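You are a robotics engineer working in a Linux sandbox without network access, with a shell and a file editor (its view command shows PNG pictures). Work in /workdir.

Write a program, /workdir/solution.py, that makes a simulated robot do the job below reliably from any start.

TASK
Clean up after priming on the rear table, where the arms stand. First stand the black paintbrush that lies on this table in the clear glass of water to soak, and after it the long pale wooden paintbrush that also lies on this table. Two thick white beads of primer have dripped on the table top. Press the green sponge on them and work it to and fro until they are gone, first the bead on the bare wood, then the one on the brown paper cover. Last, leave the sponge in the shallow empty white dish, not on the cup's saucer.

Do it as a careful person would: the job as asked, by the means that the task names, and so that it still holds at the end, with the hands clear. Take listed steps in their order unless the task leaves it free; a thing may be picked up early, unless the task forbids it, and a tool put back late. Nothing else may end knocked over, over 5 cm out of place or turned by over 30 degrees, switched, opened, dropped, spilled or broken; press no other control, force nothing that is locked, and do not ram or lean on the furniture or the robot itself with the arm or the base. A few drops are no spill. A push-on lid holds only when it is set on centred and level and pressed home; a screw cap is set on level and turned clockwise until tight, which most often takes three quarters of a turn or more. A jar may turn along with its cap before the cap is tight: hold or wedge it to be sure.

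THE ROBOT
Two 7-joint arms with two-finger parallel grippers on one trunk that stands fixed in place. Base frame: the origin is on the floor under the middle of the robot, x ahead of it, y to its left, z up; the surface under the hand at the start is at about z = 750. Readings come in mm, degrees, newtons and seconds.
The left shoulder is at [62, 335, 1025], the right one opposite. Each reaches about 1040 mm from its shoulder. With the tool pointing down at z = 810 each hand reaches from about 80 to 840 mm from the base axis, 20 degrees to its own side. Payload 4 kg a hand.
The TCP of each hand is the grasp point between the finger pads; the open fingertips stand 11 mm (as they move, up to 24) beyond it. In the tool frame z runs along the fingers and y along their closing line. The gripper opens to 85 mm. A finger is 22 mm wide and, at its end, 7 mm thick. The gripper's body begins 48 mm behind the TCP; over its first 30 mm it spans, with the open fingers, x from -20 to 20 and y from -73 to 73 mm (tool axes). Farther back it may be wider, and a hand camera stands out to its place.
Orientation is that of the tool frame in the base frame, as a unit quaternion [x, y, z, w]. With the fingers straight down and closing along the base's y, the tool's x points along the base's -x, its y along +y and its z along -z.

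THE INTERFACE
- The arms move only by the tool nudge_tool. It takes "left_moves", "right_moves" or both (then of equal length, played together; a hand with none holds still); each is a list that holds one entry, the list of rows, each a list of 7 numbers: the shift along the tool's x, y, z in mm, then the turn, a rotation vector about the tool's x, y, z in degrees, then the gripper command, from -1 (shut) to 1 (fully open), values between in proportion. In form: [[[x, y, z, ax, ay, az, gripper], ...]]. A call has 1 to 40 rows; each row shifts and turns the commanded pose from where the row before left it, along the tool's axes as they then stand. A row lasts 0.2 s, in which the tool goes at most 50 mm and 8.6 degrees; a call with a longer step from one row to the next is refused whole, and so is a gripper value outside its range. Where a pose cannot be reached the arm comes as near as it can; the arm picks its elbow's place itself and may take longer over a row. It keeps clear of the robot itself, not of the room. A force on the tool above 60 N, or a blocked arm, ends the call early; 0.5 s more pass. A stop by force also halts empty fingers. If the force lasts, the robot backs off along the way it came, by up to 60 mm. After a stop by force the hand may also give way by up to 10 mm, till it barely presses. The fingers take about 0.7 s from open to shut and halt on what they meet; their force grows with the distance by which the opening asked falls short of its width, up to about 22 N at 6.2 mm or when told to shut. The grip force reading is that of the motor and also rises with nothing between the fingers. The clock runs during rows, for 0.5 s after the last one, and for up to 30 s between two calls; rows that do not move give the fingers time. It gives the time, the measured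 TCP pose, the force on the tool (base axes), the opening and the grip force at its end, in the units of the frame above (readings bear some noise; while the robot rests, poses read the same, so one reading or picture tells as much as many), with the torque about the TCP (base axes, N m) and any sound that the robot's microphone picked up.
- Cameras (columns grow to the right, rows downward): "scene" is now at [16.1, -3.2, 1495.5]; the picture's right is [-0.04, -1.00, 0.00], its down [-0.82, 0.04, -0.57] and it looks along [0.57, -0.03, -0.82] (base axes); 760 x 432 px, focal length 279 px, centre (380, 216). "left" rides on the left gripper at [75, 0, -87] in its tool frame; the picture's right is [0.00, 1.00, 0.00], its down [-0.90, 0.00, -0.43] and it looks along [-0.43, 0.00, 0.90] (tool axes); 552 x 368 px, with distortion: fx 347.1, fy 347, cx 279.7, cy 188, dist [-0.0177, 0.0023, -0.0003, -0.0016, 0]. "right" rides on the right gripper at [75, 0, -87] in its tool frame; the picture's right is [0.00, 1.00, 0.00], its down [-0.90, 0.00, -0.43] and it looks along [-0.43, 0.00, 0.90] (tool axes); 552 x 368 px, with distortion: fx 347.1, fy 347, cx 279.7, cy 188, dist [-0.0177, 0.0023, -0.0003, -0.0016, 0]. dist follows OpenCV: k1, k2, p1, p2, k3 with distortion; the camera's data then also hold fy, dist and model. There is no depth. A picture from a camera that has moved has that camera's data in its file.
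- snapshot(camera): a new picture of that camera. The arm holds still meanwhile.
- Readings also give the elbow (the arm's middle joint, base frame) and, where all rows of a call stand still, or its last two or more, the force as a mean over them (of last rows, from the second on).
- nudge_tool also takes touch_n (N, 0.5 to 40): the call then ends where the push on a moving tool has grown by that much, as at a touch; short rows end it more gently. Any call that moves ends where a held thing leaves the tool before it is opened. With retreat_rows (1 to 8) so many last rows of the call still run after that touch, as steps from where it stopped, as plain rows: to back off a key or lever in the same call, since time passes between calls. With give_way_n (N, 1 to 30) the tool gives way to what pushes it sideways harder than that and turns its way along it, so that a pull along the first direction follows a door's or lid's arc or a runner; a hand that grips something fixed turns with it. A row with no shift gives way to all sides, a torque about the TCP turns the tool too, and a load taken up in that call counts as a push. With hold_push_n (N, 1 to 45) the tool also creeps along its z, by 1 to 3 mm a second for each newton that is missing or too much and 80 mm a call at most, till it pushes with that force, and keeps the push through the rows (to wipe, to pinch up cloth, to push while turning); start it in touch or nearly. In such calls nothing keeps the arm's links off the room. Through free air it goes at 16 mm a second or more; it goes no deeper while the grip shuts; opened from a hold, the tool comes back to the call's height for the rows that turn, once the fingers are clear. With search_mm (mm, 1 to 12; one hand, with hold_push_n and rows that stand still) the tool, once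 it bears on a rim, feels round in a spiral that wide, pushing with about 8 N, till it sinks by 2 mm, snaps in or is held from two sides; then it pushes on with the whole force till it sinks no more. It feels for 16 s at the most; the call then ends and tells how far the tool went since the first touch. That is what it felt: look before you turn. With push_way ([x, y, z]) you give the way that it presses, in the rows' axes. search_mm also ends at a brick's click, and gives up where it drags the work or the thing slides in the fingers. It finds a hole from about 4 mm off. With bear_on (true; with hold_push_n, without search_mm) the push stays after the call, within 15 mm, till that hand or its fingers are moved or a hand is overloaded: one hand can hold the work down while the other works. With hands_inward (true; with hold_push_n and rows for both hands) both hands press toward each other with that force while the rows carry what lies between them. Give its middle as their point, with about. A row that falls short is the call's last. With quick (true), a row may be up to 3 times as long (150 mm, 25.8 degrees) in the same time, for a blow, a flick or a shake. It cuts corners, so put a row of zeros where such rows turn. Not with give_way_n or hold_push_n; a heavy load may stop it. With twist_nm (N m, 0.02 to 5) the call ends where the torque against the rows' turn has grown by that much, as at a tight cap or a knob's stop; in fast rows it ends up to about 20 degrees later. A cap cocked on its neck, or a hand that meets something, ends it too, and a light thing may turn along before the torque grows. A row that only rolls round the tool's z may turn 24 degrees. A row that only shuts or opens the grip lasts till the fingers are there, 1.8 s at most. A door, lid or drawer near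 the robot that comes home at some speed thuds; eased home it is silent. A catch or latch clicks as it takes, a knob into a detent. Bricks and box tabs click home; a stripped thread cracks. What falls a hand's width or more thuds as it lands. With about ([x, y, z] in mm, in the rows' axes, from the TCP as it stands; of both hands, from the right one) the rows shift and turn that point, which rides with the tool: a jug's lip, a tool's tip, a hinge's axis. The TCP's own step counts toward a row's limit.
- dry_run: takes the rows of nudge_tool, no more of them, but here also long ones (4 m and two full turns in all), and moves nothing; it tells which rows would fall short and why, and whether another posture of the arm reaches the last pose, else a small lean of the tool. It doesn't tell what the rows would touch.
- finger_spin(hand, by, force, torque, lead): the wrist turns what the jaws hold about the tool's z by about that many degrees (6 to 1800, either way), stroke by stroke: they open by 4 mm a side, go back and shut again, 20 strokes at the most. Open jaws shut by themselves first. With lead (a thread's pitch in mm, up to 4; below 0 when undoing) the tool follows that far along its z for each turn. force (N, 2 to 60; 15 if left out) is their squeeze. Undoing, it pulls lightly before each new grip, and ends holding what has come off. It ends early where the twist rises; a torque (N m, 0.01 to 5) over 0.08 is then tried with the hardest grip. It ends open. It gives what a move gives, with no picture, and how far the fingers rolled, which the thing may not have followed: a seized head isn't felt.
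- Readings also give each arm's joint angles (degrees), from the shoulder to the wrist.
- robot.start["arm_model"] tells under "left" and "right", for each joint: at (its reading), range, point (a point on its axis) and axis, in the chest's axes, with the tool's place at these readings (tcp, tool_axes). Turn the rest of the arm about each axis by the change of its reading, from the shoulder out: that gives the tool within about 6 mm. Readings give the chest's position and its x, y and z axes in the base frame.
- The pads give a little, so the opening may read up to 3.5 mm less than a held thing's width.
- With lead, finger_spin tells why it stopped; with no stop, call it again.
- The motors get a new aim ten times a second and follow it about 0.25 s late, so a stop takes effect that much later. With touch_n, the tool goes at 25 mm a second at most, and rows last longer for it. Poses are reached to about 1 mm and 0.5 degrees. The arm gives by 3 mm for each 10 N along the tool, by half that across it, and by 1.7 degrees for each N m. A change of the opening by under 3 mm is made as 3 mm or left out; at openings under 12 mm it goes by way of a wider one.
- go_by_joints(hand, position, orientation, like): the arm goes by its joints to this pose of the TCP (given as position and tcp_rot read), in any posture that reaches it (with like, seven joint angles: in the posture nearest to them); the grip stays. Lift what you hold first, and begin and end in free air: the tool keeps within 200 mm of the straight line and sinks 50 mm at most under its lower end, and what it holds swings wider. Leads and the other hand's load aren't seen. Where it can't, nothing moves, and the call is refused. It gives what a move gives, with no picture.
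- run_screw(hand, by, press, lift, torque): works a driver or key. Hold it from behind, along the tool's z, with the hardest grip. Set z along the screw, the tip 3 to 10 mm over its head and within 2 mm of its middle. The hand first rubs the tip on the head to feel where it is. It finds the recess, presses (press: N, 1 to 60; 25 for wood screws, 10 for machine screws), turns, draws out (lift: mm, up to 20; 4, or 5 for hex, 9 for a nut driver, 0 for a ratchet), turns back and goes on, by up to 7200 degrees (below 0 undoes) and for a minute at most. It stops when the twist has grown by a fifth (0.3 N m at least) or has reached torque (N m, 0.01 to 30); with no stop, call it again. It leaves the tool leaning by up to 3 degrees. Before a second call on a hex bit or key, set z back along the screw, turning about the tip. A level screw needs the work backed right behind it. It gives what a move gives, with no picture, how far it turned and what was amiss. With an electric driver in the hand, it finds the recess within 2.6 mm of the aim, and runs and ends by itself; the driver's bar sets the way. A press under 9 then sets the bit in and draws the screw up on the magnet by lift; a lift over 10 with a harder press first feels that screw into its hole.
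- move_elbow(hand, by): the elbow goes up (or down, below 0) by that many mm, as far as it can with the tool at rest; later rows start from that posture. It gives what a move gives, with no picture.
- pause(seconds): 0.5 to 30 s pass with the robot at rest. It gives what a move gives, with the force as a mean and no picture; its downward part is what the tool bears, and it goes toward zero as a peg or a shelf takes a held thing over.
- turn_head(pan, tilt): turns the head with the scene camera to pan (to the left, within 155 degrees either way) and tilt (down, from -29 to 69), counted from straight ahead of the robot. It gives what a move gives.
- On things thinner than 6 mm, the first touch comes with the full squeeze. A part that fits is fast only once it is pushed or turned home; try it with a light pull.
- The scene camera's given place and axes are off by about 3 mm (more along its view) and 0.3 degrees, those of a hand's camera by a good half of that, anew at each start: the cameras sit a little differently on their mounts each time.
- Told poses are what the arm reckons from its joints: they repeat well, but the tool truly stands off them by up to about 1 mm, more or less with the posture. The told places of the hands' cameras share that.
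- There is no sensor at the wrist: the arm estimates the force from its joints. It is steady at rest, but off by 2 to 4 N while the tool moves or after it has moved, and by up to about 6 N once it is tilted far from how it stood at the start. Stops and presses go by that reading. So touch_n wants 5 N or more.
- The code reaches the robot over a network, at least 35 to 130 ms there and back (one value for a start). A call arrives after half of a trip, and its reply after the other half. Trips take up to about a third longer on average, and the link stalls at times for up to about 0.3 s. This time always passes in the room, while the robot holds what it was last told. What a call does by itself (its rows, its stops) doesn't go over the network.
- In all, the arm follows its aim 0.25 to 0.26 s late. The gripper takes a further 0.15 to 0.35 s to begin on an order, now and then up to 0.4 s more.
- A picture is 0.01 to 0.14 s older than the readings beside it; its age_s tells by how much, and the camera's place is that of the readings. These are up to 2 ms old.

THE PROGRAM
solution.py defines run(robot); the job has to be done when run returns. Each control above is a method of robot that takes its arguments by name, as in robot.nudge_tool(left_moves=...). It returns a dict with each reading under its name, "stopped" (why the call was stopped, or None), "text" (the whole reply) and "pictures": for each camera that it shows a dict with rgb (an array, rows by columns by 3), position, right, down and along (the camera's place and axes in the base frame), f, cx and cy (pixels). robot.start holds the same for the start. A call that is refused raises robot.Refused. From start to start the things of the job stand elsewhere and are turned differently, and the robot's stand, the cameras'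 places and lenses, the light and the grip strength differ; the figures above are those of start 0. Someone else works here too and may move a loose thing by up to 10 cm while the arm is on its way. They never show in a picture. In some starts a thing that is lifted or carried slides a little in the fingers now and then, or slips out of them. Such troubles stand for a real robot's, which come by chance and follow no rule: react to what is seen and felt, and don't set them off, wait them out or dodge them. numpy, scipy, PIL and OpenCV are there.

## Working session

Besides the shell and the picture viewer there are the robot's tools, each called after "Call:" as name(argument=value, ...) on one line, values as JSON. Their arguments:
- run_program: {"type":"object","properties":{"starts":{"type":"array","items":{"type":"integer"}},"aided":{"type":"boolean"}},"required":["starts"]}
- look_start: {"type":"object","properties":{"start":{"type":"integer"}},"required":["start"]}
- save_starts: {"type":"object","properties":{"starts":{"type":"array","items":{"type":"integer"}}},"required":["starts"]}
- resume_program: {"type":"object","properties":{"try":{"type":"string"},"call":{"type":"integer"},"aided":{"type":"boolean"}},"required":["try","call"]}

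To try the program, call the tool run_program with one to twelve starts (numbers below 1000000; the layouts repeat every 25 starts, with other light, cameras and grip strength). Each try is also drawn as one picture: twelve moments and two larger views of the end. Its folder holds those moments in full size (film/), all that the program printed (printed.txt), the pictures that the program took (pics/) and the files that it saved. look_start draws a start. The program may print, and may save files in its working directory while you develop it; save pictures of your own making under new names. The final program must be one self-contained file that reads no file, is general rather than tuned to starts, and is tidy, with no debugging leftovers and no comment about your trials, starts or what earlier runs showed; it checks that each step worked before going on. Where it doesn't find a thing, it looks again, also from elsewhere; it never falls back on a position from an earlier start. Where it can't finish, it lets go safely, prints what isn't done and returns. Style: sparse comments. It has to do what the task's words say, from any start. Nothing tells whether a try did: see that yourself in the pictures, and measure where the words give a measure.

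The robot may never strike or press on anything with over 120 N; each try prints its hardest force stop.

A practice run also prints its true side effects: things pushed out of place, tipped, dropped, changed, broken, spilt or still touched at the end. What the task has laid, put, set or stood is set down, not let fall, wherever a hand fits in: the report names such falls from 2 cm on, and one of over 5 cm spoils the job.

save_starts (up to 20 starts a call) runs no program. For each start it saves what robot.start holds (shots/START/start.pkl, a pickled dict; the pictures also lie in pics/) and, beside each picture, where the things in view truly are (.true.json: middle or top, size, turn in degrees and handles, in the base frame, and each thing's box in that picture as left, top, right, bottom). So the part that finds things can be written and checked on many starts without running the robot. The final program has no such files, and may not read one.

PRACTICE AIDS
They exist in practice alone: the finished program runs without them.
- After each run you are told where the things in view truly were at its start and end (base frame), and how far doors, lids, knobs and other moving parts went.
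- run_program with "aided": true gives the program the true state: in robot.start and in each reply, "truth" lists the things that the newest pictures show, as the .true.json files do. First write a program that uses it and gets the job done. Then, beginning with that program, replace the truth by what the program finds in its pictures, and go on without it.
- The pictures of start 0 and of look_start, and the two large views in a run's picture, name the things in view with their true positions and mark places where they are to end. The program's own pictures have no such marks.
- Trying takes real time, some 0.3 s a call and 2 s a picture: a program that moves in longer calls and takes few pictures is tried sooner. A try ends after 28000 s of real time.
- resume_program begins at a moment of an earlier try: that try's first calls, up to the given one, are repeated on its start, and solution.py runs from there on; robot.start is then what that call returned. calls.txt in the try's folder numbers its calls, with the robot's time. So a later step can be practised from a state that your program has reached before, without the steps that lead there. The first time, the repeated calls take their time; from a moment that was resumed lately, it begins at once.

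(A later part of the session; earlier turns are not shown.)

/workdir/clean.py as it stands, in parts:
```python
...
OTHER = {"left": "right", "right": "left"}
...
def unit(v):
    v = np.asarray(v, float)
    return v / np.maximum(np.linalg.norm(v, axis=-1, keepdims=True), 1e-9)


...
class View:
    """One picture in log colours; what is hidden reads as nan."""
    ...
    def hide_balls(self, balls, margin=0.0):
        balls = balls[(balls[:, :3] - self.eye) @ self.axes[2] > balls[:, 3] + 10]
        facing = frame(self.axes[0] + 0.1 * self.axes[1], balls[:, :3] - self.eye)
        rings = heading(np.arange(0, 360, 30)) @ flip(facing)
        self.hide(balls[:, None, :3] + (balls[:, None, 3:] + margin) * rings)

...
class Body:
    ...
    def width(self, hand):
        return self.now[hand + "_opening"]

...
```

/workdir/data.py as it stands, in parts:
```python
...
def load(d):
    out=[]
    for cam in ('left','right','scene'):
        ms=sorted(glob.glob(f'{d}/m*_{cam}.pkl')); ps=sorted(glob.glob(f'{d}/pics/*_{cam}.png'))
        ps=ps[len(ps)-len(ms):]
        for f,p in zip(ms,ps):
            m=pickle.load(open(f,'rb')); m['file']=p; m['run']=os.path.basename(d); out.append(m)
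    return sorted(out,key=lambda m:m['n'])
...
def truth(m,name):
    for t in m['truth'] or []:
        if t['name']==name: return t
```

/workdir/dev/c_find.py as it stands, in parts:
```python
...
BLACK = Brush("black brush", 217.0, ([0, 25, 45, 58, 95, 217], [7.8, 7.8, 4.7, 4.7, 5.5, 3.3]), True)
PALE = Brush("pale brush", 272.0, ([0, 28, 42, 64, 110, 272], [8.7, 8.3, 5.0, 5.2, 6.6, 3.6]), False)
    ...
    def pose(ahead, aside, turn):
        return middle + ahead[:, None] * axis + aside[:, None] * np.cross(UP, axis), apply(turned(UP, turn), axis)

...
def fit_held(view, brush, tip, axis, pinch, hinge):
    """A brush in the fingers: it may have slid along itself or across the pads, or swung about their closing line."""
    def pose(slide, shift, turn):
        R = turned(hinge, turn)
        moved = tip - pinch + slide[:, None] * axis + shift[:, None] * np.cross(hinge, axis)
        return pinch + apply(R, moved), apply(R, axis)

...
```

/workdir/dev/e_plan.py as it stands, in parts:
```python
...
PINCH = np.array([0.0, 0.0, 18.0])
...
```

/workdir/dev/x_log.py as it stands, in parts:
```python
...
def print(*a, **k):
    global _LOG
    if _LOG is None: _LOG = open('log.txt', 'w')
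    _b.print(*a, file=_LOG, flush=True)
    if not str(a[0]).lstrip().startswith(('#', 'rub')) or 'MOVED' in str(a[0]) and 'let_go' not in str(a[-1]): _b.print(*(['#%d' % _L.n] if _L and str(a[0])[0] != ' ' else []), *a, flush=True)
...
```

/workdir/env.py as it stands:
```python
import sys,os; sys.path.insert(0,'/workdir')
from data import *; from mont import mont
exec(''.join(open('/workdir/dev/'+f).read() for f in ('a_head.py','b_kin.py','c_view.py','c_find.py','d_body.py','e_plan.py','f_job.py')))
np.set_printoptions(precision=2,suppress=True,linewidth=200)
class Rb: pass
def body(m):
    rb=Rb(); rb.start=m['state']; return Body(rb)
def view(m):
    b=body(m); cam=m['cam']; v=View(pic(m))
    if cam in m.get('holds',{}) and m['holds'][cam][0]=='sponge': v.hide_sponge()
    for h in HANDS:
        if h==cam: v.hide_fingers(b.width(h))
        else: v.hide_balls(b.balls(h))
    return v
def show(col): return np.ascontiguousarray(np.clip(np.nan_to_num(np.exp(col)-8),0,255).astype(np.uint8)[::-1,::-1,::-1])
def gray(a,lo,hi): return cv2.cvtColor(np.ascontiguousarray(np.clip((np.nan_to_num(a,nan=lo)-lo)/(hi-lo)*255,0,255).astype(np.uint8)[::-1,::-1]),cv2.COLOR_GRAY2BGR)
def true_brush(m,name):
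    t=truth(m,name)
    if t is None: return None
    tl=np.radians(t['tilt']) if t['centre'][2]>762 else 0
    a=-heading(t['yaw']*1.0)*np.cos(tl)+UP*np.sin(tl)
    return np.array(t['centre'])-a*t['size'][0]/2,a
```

```bash
cd /workdir && cat > t_held4.py <<'E'
from env import *
import glob,pickle,warnings; warnings.simplefilter('ignore')
from multiprocessing import Pool
def build():
  out=[]
  for d in sorted(glob.glob('runs/00[89]*')+glob.glob('runs/01*')+glob.glob('runs/024*')):
    if not os.path.exists(d+'/log.txt'): continue
    for m in load(d):
        if m['tag'].startswith('watch') and m['cam']!='scene':
            hand=OTHER[m['cam']]
            if hand not in m['holds']: continue
            name=m['holds'][hand][0]; br=BLACK if name==BLACK.name else PALE
            tt=truth(m,'flat paintbrush' if br.dark else 'bristle paintbrush')
            if tt is None: continue
            v=view(m)
            for rod in m['rods'].values(): v.hide_balls(rod,2)
            p,R=body(m).pose(hand); L=m['load'][hand]
            c=np.array(tt['centre'],float)
            v.image=v.image.astype(np.float16)
            out.append(dict(v=v.__dict__,dark=br.dark,ax=unit(L[-1,:3]-L[0,:3]),c=c,p=p,R=R,name=f"{m['run']}#{m['n']}",at=np.linalg.norm(c-p-R@PINCH)+br.length/2,w=body(m).width(hand)))
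  pickle.dump(out,open('heldset4.pkl','wb'))
if not os.path.exists('heldset4.pkl'): build()
S=pickle.load(open('heldset4.pkl','rb'))
def mk(d):
    v=View.__new__(View); v.__dict__.update(d); v.image=d['image'].astype(np.float32); return v
def one(i):
    o=S[i]; v=mk(o['v']); br=BLACK if o['dark'] else PALE; r=[]
    far=o['at']>0.8*br.length
    for at in ((143 if br.dark else 158) if far else o['at'],0.89*br.length):
        pinch=o['p']+o['R']@PINCH; ax=o['R']@o['ax']
        x=fit_held(v,br,pinch-at*ax,ax,pinch,o['R'][:,1]); e=x.tip+x.axis*br.length/2-o['c']
        r.append((x.score,e@x.axis,np.linalg.norm(e-(e@x.axis)*x.axis)))
    return r
if __name__=='__main__':
    R=np.array(Pool(2).map(one,range(len(S))))
    far=np.array([o['at']>0.8*(217 if o['dark'] else 272) for o in S]); dark=np.array([o['dark'] for o in S])
    for dk in (True,False):
        k=~far&(dark==dk); d=R[k,1,0]-R[k,0,0]
        print('dark' if dk else 'pale','not slid',k.sum(),'far-near',np.percentile(d,[0,25,50,75]),np.sort(d)[-10:])
        print([(S[i]['name'],round(S[i]['at']),R[i,:,0].round(2).tolist()) for i in np.flatnonzero(k)[np.argsort(-d)[:6]]])
        for i in np.flatnonzero(far&(dark==dk)): print('   ',S[i]['name'],round(S[i]['at']),S[i]['w'],R[i,0],R[i,1],'%.2f'%(R[i,1,0]-R[i,0,0]))
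E
time python t_held4.py
```

```text
dark not slid 90 far-near [-0.5  -0.29 -0.24 -0.2 ] [-0.17 -0.17 -0.15 -0.15 -0.14 -0.13 -0.13 -0.12 -0.07  0.  ]
[('009_start34#63', 163, [0.61, 0.62]), ('008_start7#67', 143, [0.32, 0.25]), ('011_start55#85', 144, [0.51, 0.39]), ('008_start7#50', 144, [0.42, 0.29]), ('008_start7#94', 144, [0.31, 0.18]), ('010_start50#62', 146, [0.55, 0.42])]
    016_start86#6 206 7.5 [ 0.55 57.37  1.58] [ 0.69 10.64  1.5 ] 0.14
    016_start86#11 204 7.5 [ 0.49 55.31  2.95] [0.5  3.85 2.52] 0.01
    024_start0#43 211 7.9 [ 0.66 60.19  3.47] [ 0.92 10.73  2.46] 0.26
    024_start0#49 210 7.9 [ 0.57 68.9   2.18] [ 0.81 13.88  2.2 ] 0.24
    024_start1#40 203 7.6 [ 0.61 54.66  8.36] [0.86 7.03 6.62] 0.25
    024_start1#46 203 7.6 [ 0.58 55.37  3.91] [0.8  7.87 4.33] 0.22
    024_start3#43 208 8.4 [ 0.64 57.24  1.77] [0.91 9.73 2.29] 0.27
    024_start3#49 207 8.4 [ 0.62 63.74  2.89] [0.86 7.24 5.14] 0.24
    024_start3#54 208 8.4 [ 0.62 62.18  3.39] [ 0.84 11.26  4.63] 0.22
    024_start5#41 209 8.5 [ 0.57 58.72  3.56] [ 0.71 17.68  5.65] 0.14
    024_start5#46 211 8.5 [ 0.62 64.99  4.88] [ 0.8  11.1   3.29] 0.18
    024_start5#51 211 8.5 [ 0.58 68.82  5.78] [ 0.7  13.74  3.95] 0.12
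    024_start5#56 211 8.5 [ 0.58 67.46  6.64] [ 0.69 13.67  4.87] 0.11
    024_start7#39 209 8.3 [ 0.04 32.88 72.6 ] [ 0.58 15.44  6.96] 0.54
    024_start7#44 209 8.3 [ 0.58 60.37  4.06] [ 0.74 11.72  3.49] 0.16
    024_start7#49 210 8.3 [ 0.52 67.49  5.53] [0.67 5.83 2.75] 0.15
pale not slid 72 far-near [-0.57 -0.33 -0.24 -0.16] [-0.12 -0.12 -0.08 -0.08 -0.05 -0.05 -0.04 -0.01 -0.01  0.01]
[('008_start12#66', 156, [0.45, 0.46]), ('009_start32#71', 174, [0.32, 0.31]), ('014_start48#80', 157, [0.51, 0.5]), ('014_start46#93', 155, [0.51, 0.48]), ('010_start37#143', 159, [0.46, 0.41]), ('009_start32#67', 174, [0.41, 0.35])]
    024_start1#165 233 10.0 [ 0.27 69.85 39.27] [  0.32 -14.48  39.08] 0.05
    024_start1#170 234 10.0 [ 0.34 73.63  6.57] [  0.44 -12.83   6.08] 0.10
    024_start1#174 234 10.0 [ 0.44 72.44  6.13] [ 0.66 -8.82  6.01] 0.22
    024_start1#179 234 10.0 [ 0.58 70.78  6.04] [ 0.67 -6.16  6.75] 0.09
    024_start3#94 237 9.9 [ 0.52 80.22  8.99] [ 0.53 -4.02  4.34] 0.01
    024_start3#99 239 9.9 [ 0.47 73.16  5.6 ] [ 0.53 -6.63  3.68] 0.06
    024_start3#104 241 9.9 [ 0.49 76.22  5.49] [0.55 1.67 4.58] 0.06
    024_start3#109 241 9.9 [ 0.14 83.08 10.93] [0.51 5.12 1.36] 0.37
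    024_start3#118 241 9.9 [ 0.48 83.16  6.57] [0.48 2.6  1.59] 0.01
    024_start3#127 241 9.9 [ 0.23 86.37  3.01] [ 0.18 -1.72 10.7 ] -0.05
    024_start7#89 236 9.2 [ 0.16 75.66 34.12] [ 0.19 -9.55 26.39] 0.03
    024_start7#92 236 9.2 [ 0.18 73.8  28.83] [ 0.5  -5.11  2.91] 0.32
    024_start7#97 236 9.2 [ 0.37 80.36  8.91] [ 0.41 -2.62  4.74] 0.04
    024_start7#102 236 9.2 [ 0.39 79.93  1.48] [ 0.45 -3.83  4.55] 0.05
    024_start7#105 236 9.2 [ 0.46 74.26  1.39] [ 0.67 -6.41  1.83] 0.20
    024_start7#110 236 9.2 [ 0.29 78.29  0.74] [ 0.38 -2.43  5.14] 0.09
    024_start7#113 236 9.2 [ 0.42 74.09  1.08] [ 0.65 -1.1   0.97] 0.23
real	1m48.767s
user	3m1.911s
sys	0m22.548s
```

```bash
cd /workdir; cat build.sh; wc -l dev/*.py; cat dev/f_job.py
```

```text
#!/bin/sh
cd /workdir/dev
cat a_head.py b_kin.py c_view.py c_find.py d_body.py e_plan.py f_job.py > ../clean.py
if [ "$1" = dev ]; then cat ../clean.py x_log.py > ../solution.py; else cp ../clean.py ../solution.py; fi
python -m pyflakes ../clean.py 2>/dev/null; python -c "import ast;ast.parse(open('../solution.py').read())"; wc -l ../solution.py
   94 dev/a_head.py
  130 dev/b_kin.py
  326 dev/c_find.py
   64 dev/c_view.py
  235 dev/d_body.py
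   96 dev/e_plan.py
  547 dev/f_job.py
  118 dev/x_aided.py
   50 dev/x_inject.py
   28 dev/x_inject2.py
  110 dev/x_log.py
   21 dev/x_resume.py
   22 dev/x_resume2.py
 1841 total


# ---------------------------------------------------------------- the job

# What a hand holds, and the tool's pose as it took it, from the spot of the table under the thing's middle.
Hold = namedtuple("Hold", "name offset R")
Bead = namedtuple("Bead", "find zone")
STEEP, SLANTED = (0, 12, 25, 38), (25, 38, 50, 62)
WORKSPACE = np.array([600.0, -100.0, TABLE]), 680
BETWEEN_ARMS = np.array([520.0, -60.0, TABLE])


def hands_for(point):
    return HANDS if point[1] > -60 else HANDS[::-1]


def in_tool(brush, found, p, R):
    return Fit(found.score, R.T @ (found.at - found.axis * brush.length / 2 - p), R.T @ found.axis)


class Job:
    def __init__(self, robot):
        self.robot, self.body = robot, Body(robot)
        self.views, self.known, self.holds = [], {}, {}
        self.handled, self.beads = [], []

    # ---- looking

    def look(self, camera):
        view = View(self.robot.snapshot(camera=camera)["pictures"][camera])
        if camera in self.holds and self.holds[camera].name == SPONGE.name and view.hide_sponge() < 0.06:
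            self.drop_hold(camera)
            raise Slip("the sponge is not in the fingers")
        for hand in HANDS:
            if hand == camera:
                view.hide_fingers(self.body.width(hand))
            else:
                view.hide_balls(self.body.balls(hand))
        return view

    def survey(self, thorough=False):
        """Looks over the table with the head; thoroughly, also with the hands."""
        body = self.body
        free = [hand for hand in HANDS if hand not in self.holds]
        for hand in free:
            body.park(hand)
        body.now = self.robot.turn_head(pan=-8, tilt=56)
        self.views = [self.look("scene")]
        roll = strongest(find_rolls(self.views[0], *WORKSPACE))
        if roll.score > 0.8:
            body.posts["roll"] = (roll.at, ROLL_RADIUS + 3, ROLL_TOP + 3)
        for hand in free if thorough else ():
            for x, y in ((380, 60), (380, 400), (700, 380), (700, 60)):
                if body.aim(hand, np.array([[x, y * SIDE[hand], TABLE]]), 480, STEEP):
                    self.views.append(self.look(hand))
            body.park(hand)

    def guesses(self, thing):
        finds = [find for view in self.views for find in thing.find(view, *WORKSPACE)]
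        kept = []
        for find in sorted(finds, key=lambda find: -find.score):
            if find.score > 0.4 * thing.sure and all(apart(find.at, other.at) > 40 for other in kept):
                kept.append(find)
        return kept

    def view_at(self, thing, find, avoid=()):
        tops = [rod[-1, :3] for rod in self.body.rods.values() if thing is GLASS]
        return self.view_of(np.vstack([extremes(thing, find)] + tops), thing.distance, avoid)

    def view_of(self, points, distance, avoid=()):
        """A picture of the points from a hand: from the one with the sponge if there is one."""
        for hand in sorted(hands_for(points[0]), key=lambda hand: hand not in self.holds):
            if OTHER[hand] not in self.holds:
                self.body.park(OTHER[hand])
            if self.body.aim(hand, points, distance, STEEP, avoid):
                return self.look(hand)
        raise OutOfSight("no hand can get a look at it")

    def confirm(self, thing, guess, eyes, other):
        """Looks at a guessed place from near by; gives the find and its picture, or None."""
        for _ in range(3):
            view = self.view_at(thing, guess, eyes)
            found = strongest(find for find in thing.find(view, guess.at, 200) if other(find))
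            if found.score < 0.6 * thing.sure:
                eyes.append(view.eye)
                return None
            if np.isfinite(view.sample(extremes(thing, found))).all() and apart(found.at, guess.at) < 50:
                if found.score >= thing.sure:
                    return found, view
            if apart(found.at, guess.at) < 15:
                eyes.append(view.eye)
            guess = found
        return (found, view) if found.score >= thing.sure else None

    def locate(self, thing, besides=()):
        """Finds a thing, looking again and from elsewhere where it has to; gives the find and its picture."""
        def other(find):
            return all(apart(find.at, spot) > 90 for spot in besides)

        eyes = []
        for effort in range(0 if thing.name in self.known and not besides else 1, 5):
            if effort > 1 or not self.views:
                self.survey(thorough=effort > 2)
            guesses = self.guesses(thing) if effort else [self.known[thing.name]]
            for guess in list(filter(other, guesses))[:min(effort, 3) or 1]:
                with suppress(OutOfSight):
                    result = self.confirm(thing, guess, eyes, other)
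                    if result:
                        self.note(thing, result[0])
                        return result
        raise Trouble(f"the {thing.name} was not found")

    def note(self, thing, found):
        if thing is GLASS:
            for rod in self.body.rods.values():
                rod[:, :3] += level(found.at - self.body.posts[GLASS.name][0])
            self.body.posts[GLASS.name] = (found.at, GLASS_RADIUS + 2, GLASS_RIM)
        self.known[thing.name] = found

    # ---- taking and setting down

    def take_hold(self, hand, name, spot, balls):
        p, R = self.body.pose(hand)
        self.holds[hand] = Hold(name, p - spot, R)
        self.body.load[hand] = np.column_stack([(balls[:, :3] - p) @ R, balls[:, 3]])
        self.known.pop(name, None)

    def drop_hold(self, hand):
        self.holds.pop(hand, None)
        self.body.load[hand] = self.body.claimed[hand] = NO_BALLS

    def let_go(self, hand, distance=LIFT, opening=32):
        sponge = hand in self.holds and self.holds[hand].name == SPONGE.name
        self.drop_hold(hand)
        self.body.fingers(hand, max(76 if sponge else opening, self.body.width(hand)))
        self.body.back_off(hand, distance)

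    def poses_at(self, hand, spots, turns):
        """Tool poses that hold the load over spots of the table as it lay, turned about the vertical."""
        return spots + apply(turned(UP, turns), self.holds[hand].offset), turned(UP, turns) @ self.holds[hand].R

    def price_of(self, hand, P, R):
        """For the load's sweep over the table through the points P (goal, point, 3), and for the arm's reach."""
        load = self.body.load[hand]
        centres = P[:, :, None] + (load[:, :3] @ flip(R))[:, None]
        rims = centres[..., None, :] + load[:, 3, None, None] * heading(np.arange(0, 360, 90))
        stretch = self.body.arms[hand].stretch(P, R[:, None]).max(1)
        price = 8 * clutter(self.views[0], rims).mean((1, 2, 3)) + np.clip(stretch - 660, 0, None) / 25
        return np.where((self.body.gap(centres, load[:, 3]).min(1) < 3) | (stretch > 731), np.inf, price)

    def lay_down(self, hand):
        """Sets the load on bare table where both arms reach it."""
        x, y, turns = grid(range(-160, 161, 40), range(-160, 161, 40), range(0, 360, 30))
        p, R = self.poses_at(hand, BETWEEN_ARMS + np.column_stack([x, y, 0 * x]), turns)
        price = 2 * self.price_of(hand, p[:, None], R) + np.hypot(x, y) / 120
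        sag = max(TABLE - p[0, 2] - (self.body.load[hand][:, :3] @ R[0, 2]).min(), 0)
        if self.body.travel(hand, down_to(p, (LIFT + sag) * UP), R, price) is None:
            raise Trouble(f"no place was found to lay the {self.holds[hand].name} down")
        self.body.feel(hand, at_height(self.body.pose(hand)[0], p[0, 2] + 1), 6, 3)
        self.let_go(hand)

    def recover(self):
        """Gets both hands empty and out of the way."""
        body = self.body
        body.now = self.robot.pause(seconds=1)
        for hand in sorted(HANDS, key=lambda hand: (hand in self.holds, -body.pose(hand)[0][2])):
            if hand in self.holds and self.still_holds(hand):
                p, R = body.pose(hand)
                bottom = p[2] + body.load[hand][:, :3] @ R[2] - body.load[hand][:, 3]
                if bottom.mean() < TABLE + 15:
                    self.let_go(hand)
                else:
                    body.follow(hand, (p + max(GLASS_RIM + 15 - bottom.min(), 5) * UP)[None], R[None], 0.4)
                    self.lay_down(hand)
            elif body.pose(hand)[0][2] < 1000 or hand in self.holds:
                self.let_go(hand, 80)
            body.park(hand)
        self.views = []

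    def still_holds(self, hand):
        if self.holds[hand].name != SPONGE.name:
            return 5 < self.body.width(hand) < 20
        return View(self.robot.snapshot(camera=hand)["pictures"][hand]).hide_sponge() >= 0.06

    # ---- the brushes

    def soak(self, brush):
        if brush in self.handled and brush in self.standing():
            return
        for _ in range(4):
            if GLASS.name not in self.known:
                self.locate(GLASS)
            found = self.locate(LYING[brush.name])[0]
            self.body.rods.pop(brush.name, None)
            for hand in hands_for(found.at):
                self.body.park(OTHER[hand])
                held = self.pick(hand, brush, found, FIRM_ROLL, for_glass=True)
                if held:
                    self.stand(hand, brush, held)
                    if brush not in self.standing():
                        raise Trouble(f"the {brush.name} is not seen standing in the glass")
                    return
            self.bring_nearer(brush, found)
        raise Trouble(f"no grasp takes the {brush.name} to the glass")

    def pick(self, hand, brush, found, most_roll, for_glass=False):
        """Pinches a lying brush; gives how it lies in the tool frame, or None if this hand has no such grasp."""
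        body = self.body
        p, R, price = brush_grasps(brush, found, most_roll)
        stops = down_to(p, -LIFT * R[..., 2])
        price[body.arms[hand].stretch(stops, R[:, None]).max(1) > 731] = np.inf
        if not np.isfinite(price).any():
            return None
        routes = body.routes(hand, stops, R, price, cheapest(price, 24), 32)
        if for_glass:
            onward = np.full(len(routes.cost), np.inf)
            for i in cheapest(routes.cost, 10):
                k = routes.goal[i]
                onward[i] = stand_routes(body, hand, brush, self.known[GLASS.name].at, self.beads,
                                         (routes.Q[i, WAY_STEPS - 1], stops[k, 0], R[k]),
                                         in_tool(brush, found, p[k], R[k]), 25).cost.min()
            routes = routes._replace(cost=routes.cost + onward)
        i = body.best(hand, routes)
        if i is None:
            return None
        body.opening[hand] = 32
        body.go(hand, routes.P[i, :WAY_STEPS], routes.R[i, :WAY_STEPS])
        seen = fit_lying(self.look(hand), brush, found.at, found.axis, (2, 6, 3), unseen=0.6)
        if seen.score < 0.48:
            raise Trouble(f"the {brush.name} is no longer where it lay")
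        turn = frame(seen.axis, UP) @ frame(found.axis, UP).T
        p, R = seen.at + turn @ (p[routes.goal[i]] - found.at), turn @ R[routes.goal[i]]
        body.move(hand, [p - 40 * R[:, 2], p - 8 * R[:, 2]], R, 0.6)
        body.fingers(hand, 19)
        body.feel(hand, p + 4 * R[:, 2])
        body.fingers(hand, 0)
        if body.width(hand) > 15:
            body.fingers(hand, 0)
        if not 6 < body.width(hand) < 17:
            raise Trouble(f"the fingers missed the {brush.name}: they read {body.width(hand)} mm")
        tip = seen.at - seen.axis * brush.length / 2
        if for_glass:
            self.check_pinch(OTHER[hand], brush, seen)
        self.take_hold(hand, brush.name, at_height(seen.at, TABLE), brush_balls(brush, tip, seen.axis))
        if brush not in self.handled:
            self.handled.append(brush)
        return in_tool(brush, seen, *body.pose(hand))

    def check_pinch(self, watcher, brush, found):
        """Has the other hand see that a pinched brush still reaches as far each way as it did."""
        if self.body.aim(watcher, found.at + np.outer([-0.6, -0.3, 0.6], found.axis) * brush.length, 400, SLANTED):
            view = self.look(watcher)
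            self.body.park(watcher)
            kept, moved = (fit_lying(view, brush, found.at, found.axis, (span, 4, 2)) for span in (6, 105))
            if moved.score > kept.score + 0.05:
                raise Trouble(f"the {brush.name} is not pinched at the place that was aimed at")

    def bring_nearer(self, brush, found):
        """Lays a brush where both arms reach it, or slides it inward if it lies too far for a firm grasp."""
        body, hand = self.body, hands_for(found.at)[0]
        body.park(OTHER[hand])
        if self.pick(hand, brush, found, FIRM_ROLL):
            body.back_off(hand, LIFT)
            self.lay_down(hand)
        elif self.pick(hand, brush, found, 25):
            self.slide_inward(hand)
        else:
            raise Trouble(f"the {brush.name} is out of reach")
        self.survey()

    def slide_inward(self, hand):
        body = self.body
        p, R = body.pose(hand)
        inward = unit(level(body.arms[hand].shoulder - p))
        turn, length = grid(range(-75, 76, 15), (25, 45, 65, 90))
        shift = length[:, None] * apply(turned(UP, turn), inward)
        slides = p + 2 * UP + np.linspace(0, 1, 6)[:, None] * shift[:, None]
        P = np.concatenate([slides, down_to(slides[:, -1], -LIFT * R[:, 2])[:, ::-1]], 1)
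        R = np.tile(R, P.shape[:2] + (1, 1))
        price = self.price_of(hand, slides[:, 2:], R[:, 0]) - shift @ inward / 25
        price += body.rate(hand, body.state(hand), P, R, 0, 32, NO_BALLS)[0]
        if np.isfinite(price).any():
            with suppress(Slip):
                body.move(hand, slides[np.argmin(price)], None, 0.2)
        self.let_go(hand)

    def stand(self, hand, brush, held):
        """Carries the brush to the glass and lowers it in, while the other hand watches."""
        body, watcher, width = self.body, OTHER[hand], self.body.width(hand)
        body.back_off(hand, LIFT)
        for _ in range(7):
            glass = self.known[GLASS.name]
            routes = stand_routes(body, hand, brush, glass.at, self.beads, body.state(hand), held, 100)
            i = body.best(hand, routes)
            now = None
            if i is not None:
                P, R = routes.P[i], routes.R[i]
                slid = self.carry(hand, P[:OVER + 1], R[:OVER + 1], width)
                if slid:
                    # Fingers that have narrowed so much are near the thin end of the handle.
                    width, held = body.width(hand), held._replace(tip=PINCH - 0.89 * brush.length * held.axis)
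                    body.load[hand] = brush_balls(brush, held.tip, held.axis)
                body.claimed[hand] = np.vstack([body.balls(hand, routes.Q[i, k]) for k in (INSIDE, -1)])
                now = self.watch(hand, brush, held)
            if now is None:
                body.whim += 1
                body.park(watcher)
                continue
            if max(np.linalg.norm(now.tip - held.tip), 130 * np.linalg.norm(now.axis - held.axis)) > 9:
                held, body.load[hand] = now, brush_balls(brush, now.tip, now.axis)
                continue
            if slid or apart(glass.at, self.known[GLASS.name].at) > 7:
                continue
            goal = P[INSIDE] + level(self.known[GLASS.name].at - glass.at) / 2
            left = body.feel(hand, goal, 5, 4)
            if left > 12:
                body.move(hand, goal + (left + 6) * unit(P[OVER] - goal), None, 0.3)
                left = body.feel(hand, goal, 6, 3)
            if left < 30 and self.sees_glass(self.look(watcher)) and apart(glass.at, self.known[GLASS.name].at) < 20:
                p, R = body.pose(hand)
                body.rods[brush.name] = brush_balls(brush, p + R @ held.tip, R @ held.axis)
                self.let_go(hand, 65, 45)
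                for one in (watcher, hand):
                    body.park(one)
                return
            body.move(hand, P[OVER], None, 0.4)
            body.whim += 1
        del self.known[GLASS.name]
        raise Trouble(f"the {brush.name} found no way into the glass")

    def carry(self, hand, P, R, width):
        """Follows a path; tells whether the fingers have narrowed from width, and if so stops short of its end."""
        short = (apart(P, P[-1]) > 110).sum()
        for part in (slice(short), slice(short, None)):
            if len(P[part]):
                self.body.go(hand, P[part], R[part], 0.7)
            if self.body.width(hand) < width - 2:
                return True
        return False

    def sees_glass(self, view):
        """Notes the glass where the picture shows it clearly; a faint rim counts only at the known place."""
        known = self.known[GLASS.name].at
        finds = find_glasses(view, known, 150)
        if strongest(finds).score >= 0.4:
            self.note(GLASS, strongest(finds))
            return True
        return any(find.score > 0.1 and apart(find.at, known) < 9 for find in finds)

    def watch(self, hand, brush, held):
        """Finds the glass anew under a held brush; gives how the brush now lies in the tool frame, or None."""
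        body, watcher, eyes = self.body, OTHER[hand], []
        for _ in range(3):
            p, R = body.pose(hand)
            tip, axis, glass = p + R @ held.tip, R @ held.axis, self.known[GLASS.name]
            points = np.vstack([extremes(GLASS, glass)[1:], tip + np.outer([0, 0.3, 0.95, 1.05], axis) * brush.length])
            if not body.aim(watcher, points, 400, SLANTED, eyes, facing=R[:, 1]):
                break
            view = self.look(watcher)
            if not self.still_holds(hand):
                raise Slip(f"the {brush.name} slipped out of the fingers")
            eyes.append(view.eye)
            if self.sees_glass(view):
                for rod in body.rods.values():
                    view.hide_balls(rod, 2)
                fit = fit_held(view, brush, tip, axis, p + R @ PINCH, R[:, 1])
                if fit.score >= 0.4:
                    return Fit(fit.score, R.T @ (fit.tip - p), R.T @ fit.axis)
        return None

    def standing(self):
        """The brushes that are seen standing in the glass, from two sides."""
        glass, view = self.locate(GLASS)
        views, brushes = [view, self.view_at(GLASS, glass, [view.eye])], []
        for brush in self.handled:
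            fit = fit_standing(views, brush, glass.at)
            # A shadow can pass for a faint brush, so one that was not let go in the glass has to show clearly.
            if fit.score > (0.24 if brush.name in self.body.rods else 0.45):
                brushes.append(brush)
                self.body.rods[brush.name] = brush_balls(brush, fit.tip, fit.axis)
                for view in views:
                    view.hide_balls(self.body.rods[brush.name], 1.5)
        return brushes

    # ---- the sponge

    def find_both_beads(self):
        """Notes each bead with the zone round it where white marks are primer, the one on the wood first."""
        beads = []
        for _ in range(2):
            self.known.pop(BEAD.name, None)
            found, view = self.locate(BEAD, [bead.find.at for bead in beads])
            points, marks, seen = white_marks(view, found.at)
            labels = cv2.connectedComponents(marks.astype(np.uint8))[1]
            own = labels == np.bincount(labels[marks & (apart(points, found.at) < 20)], minlength=1).argmax()
            foreign = ring_round((marks | ~seen | off_plain(view, points)) & ~ring_round(own, -1, 10), -1, 8)
            beads.append(Bead(found, ring_round(own, -1, 4) | (apart(points, found.at) < 66) & ~foreign))
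        first, second = (bead.find.at for bead in beads)
        yellow = np.nan_to_num(yellowness(self.views[0], first) - yellowness(self.views[0], second))
        self.beads = beads if yellow + (second[1] - first[1]) / 8000 > 0 else beads[::-1]

    def sponge_hand(self):
        """The hand that holds the sponge; if need be it is first taken, for choice by the hand on the dish's side."""
        if self.holds:
            return next(iter(self.holds))
        self.survey()
        dish = self.known.get(DISH.name) or strongest(self.guesses(DISH))
        body, found = self.body, self.locate(SPONGE)[0]
        if dish.score and apart(found.at, dish.at) < DISH_RADIUS + 20:
            found = found._replace(at=at_height(found.at, DISH_SEAT))
        p, R, price = sponge_grasps(found)
        for hand in hands_for(dish.at if dish.score else found.at):
            body.park(OTHER[hand])
            k = body.travel(hand, down_to(p, LIFT * UP), R, price, 85)
            if k is not None:
                break
        else:
            raise Trouble("the sponge is out of reach")
        seen = strongest(find_sponges(self.look(hand), found.at, 160, base=found.at[2]))
        if apart(seen.at, found.at) > 9 or abs(seen.axis @ found.axis) < 0.97:
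            raise Trouble("the sponge is no longer where it lay")
        body.move(hand, p[k] + 30 * UP, R[k], 0.6)
        if body.feel(hand, p[k], 8, 3) > 4:
            raise Trouble("a finger met something on its way down round the sponge")
        along, toward = np.arange(0, 80.0), found.axis * np.sign(found.axis @ R[k][:, 0])
        green = is_green(self.look(hand).sample(found.at + np.outer(along, toward)))
        if abs(along[green].max(initial=0) - SPONGE_SIZE[0] / 2) > 16:
            raise Trouble("the sponge's middle is not between the fingers")
        body.fingers(hand, SPONGE_GRIP)
        self.take_hold(hand, SPONGE.name, found.at, sponge_balls(found))
        body.move(hand, p[k] + LIFT * UP, R[k], 0.5)
        self.look(hand)
        return hand

    def wipe(self, which):
        bead = self.beads[which]
        hand, spot = self.sponge_hand(), bead.find.at
        for earlier in range(6):
            self.rub(hand, spot, bead.find.at, WIPE_HEIGHT - min(earlier, 2))
            area, spot = self.primer_left(bead)
            # After three rubs, a speck that stays is taken for a mark of the table.
            if area < (1 if earlier < 2 else 20):
                return
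        raise Trouble("primer is left after wiping")

    def primer_left(self, bead):
        """The area of the zone that is still white, and the middle of its largest patch."""
        unseen, white, wanted = bead.zone.copy(), np.zeros_like(bead.zone), extremes(BEAD, bead.find)
        for _ in range(4):
            points, marks, seen = white_marks(self.view_of(wanted, 370), bead.find.at)
            white |= marks & unseen
            unseen &= ~seen
            if unseen.sum() < 0.04 * bead.zone.sum():
                labels = cv2.connectedComponents(white.astype(np.uint8))[1]
                largest = labels == np.bincount(labels[white], minlength=1).argmax()
                return white.sum() * apart(points[0, 0], points[0, 1]) ** 2, points[largest].mean(0)
            wanted = points[unseen][::unseen.sum() // 12]
        raise Trouble("the wiped place cannot be seen")

    def rub(self, hand, spot, middle, height):
        """Presses the sponge on the spot until the fingertips are at that height, and works it to and fro; where
        things are in the way, it keeps nearer to the bead's middle."""
        body = self.body
        turns, size, inward = grid(range(0, 360, 15), (1, 0.6), (0, 18) if apart(spot, middle) > 18 else (0,))
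        p, R = self.poses_at(hand, spot + inward[:, None] * unit(middle - spot) + (height - GRIP_HEIGHT) * UP, turns)
        ways = np.stack([unit(level(R[..., 0])), R[..., 1]], 1) * size[:, None, None]
        corners = p[:, None] + grid((-24, 24), (-17, 17)).T @ ways
        price = self.price_of(hand, corners, R) + 8 * (1 - size) + inward / 40
        price += 0.3 * np.linalg.norm(rotvec(body.pose(hand)[1].T @ R), axis=1)
        k = body.travel(hand, np.concatenate([down_to(p, (LIFT + 6) * UP), corners], 1), R, price)
        if k is None:
            raise Trouble("the sponge cannot be brought to the bead")
        body.move(hand, p[k] + 25 * UP, R[k], 0.6)
        if body.feel(hand, p[k], 16, 3) > 12:
            raise Trouble("something is under the sponge")
        body.move(hand, p[k] + STROKES @ ways[k], R[k], 0.25)
        body.move(hand, p[k] + (LIFT + 6) * UP, R[k], 0.5)

    def put_away(self):
        body = self.body
        for _ in range(3):
            hand = self.sponge_hand()
            dish = self.locate(DISH)[0]
            p, R = self.poses_at(hand, at_height(dish.at, DISH_SEAT), np.arange(0, 360, 15.0))
            price = np.clip(body.arms[hand].stretch(p, R) - 660, 0, None) / 25
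            price += 0.3 * np.linalg.norm(rotvec(body.pose(hand)[1].T @ R), axis=1)
            k = body.travel(hand, down_to(p, LIFT * UP), R, price)
            if k is None:
                raise Trouble("the sponge cannot be brought to the dish")
            seen = strongest(find_dishes(self.look(hand), dish.at, 20))
            if seen.score < 0.2 or apart(seen.at, dish.at) > 8:
                continue
            body.move(hand, p[k] + 20 * UP, R[k], 0.6)
            body.feel(hand, p[k], 6, 2)
            self.let_go(hand)
            view = self.view_of(extremes(DISH, dish), 300)
            sponge = strongest(find_sponges(view, dish.at, 160, base=DISH_SEAT))
            view.hide_sponge()
            dish = strongest(find_dishes(view, dish.at, 120))
            if min(sponge.score, dish.score) > 0.25 and apart(sponge.at, dish.at) < 16:
                return
        raise Trouble("the sponge is not seen in the middle of the dish")

    def finish(self):
        standing = self.standing()
        for brush in (BLACK, PALE):
            if brush not in standing:
                self.soak(brush)
        for hand in HANDS:
            self.body.park(hand)


def attempt(job, step):
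    """Tries a step a few times, from empty hands after each failure; tells whether it worked."""
    for failures in range(6):
        job.body.whim = min(failures, 3)
        try:
            if not job.views:
                job.survey()
            step()
            return True
        except Exception as trouble:
            print("Trouble:", trouble)
        for _ in range(3):
            try:
                job.recover()
                break
            except Exception as trouble:
                job.body.whim += 1
                print("Trouble while letting go:", trouble)
    return False


def run(robot):
    job = Job(robot)
    steps = [("find the two beads", job.find_both_beads),
             ("stand the black brush in the glass", partial(job.soak, BLACK)),
             ("stand the pale brush in the glass", partial(job.soak, PALE)),
             ("wipe the bead off the wood", partial(job.wipe, 0)),
             ("wipe the bead off the paper", partial(job.wipe, 1)),
             ("leave the sponge in the dish", job.put_away),
             ("check the brushes and clear the hands", job.finish)]
    for done, (name, step) in enumerate(steps):
        if not attempt(job, step):
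            print("Not done:", "; ".join(name for name, _ in steps[done:]))
            return
        print("Done:", name)
```

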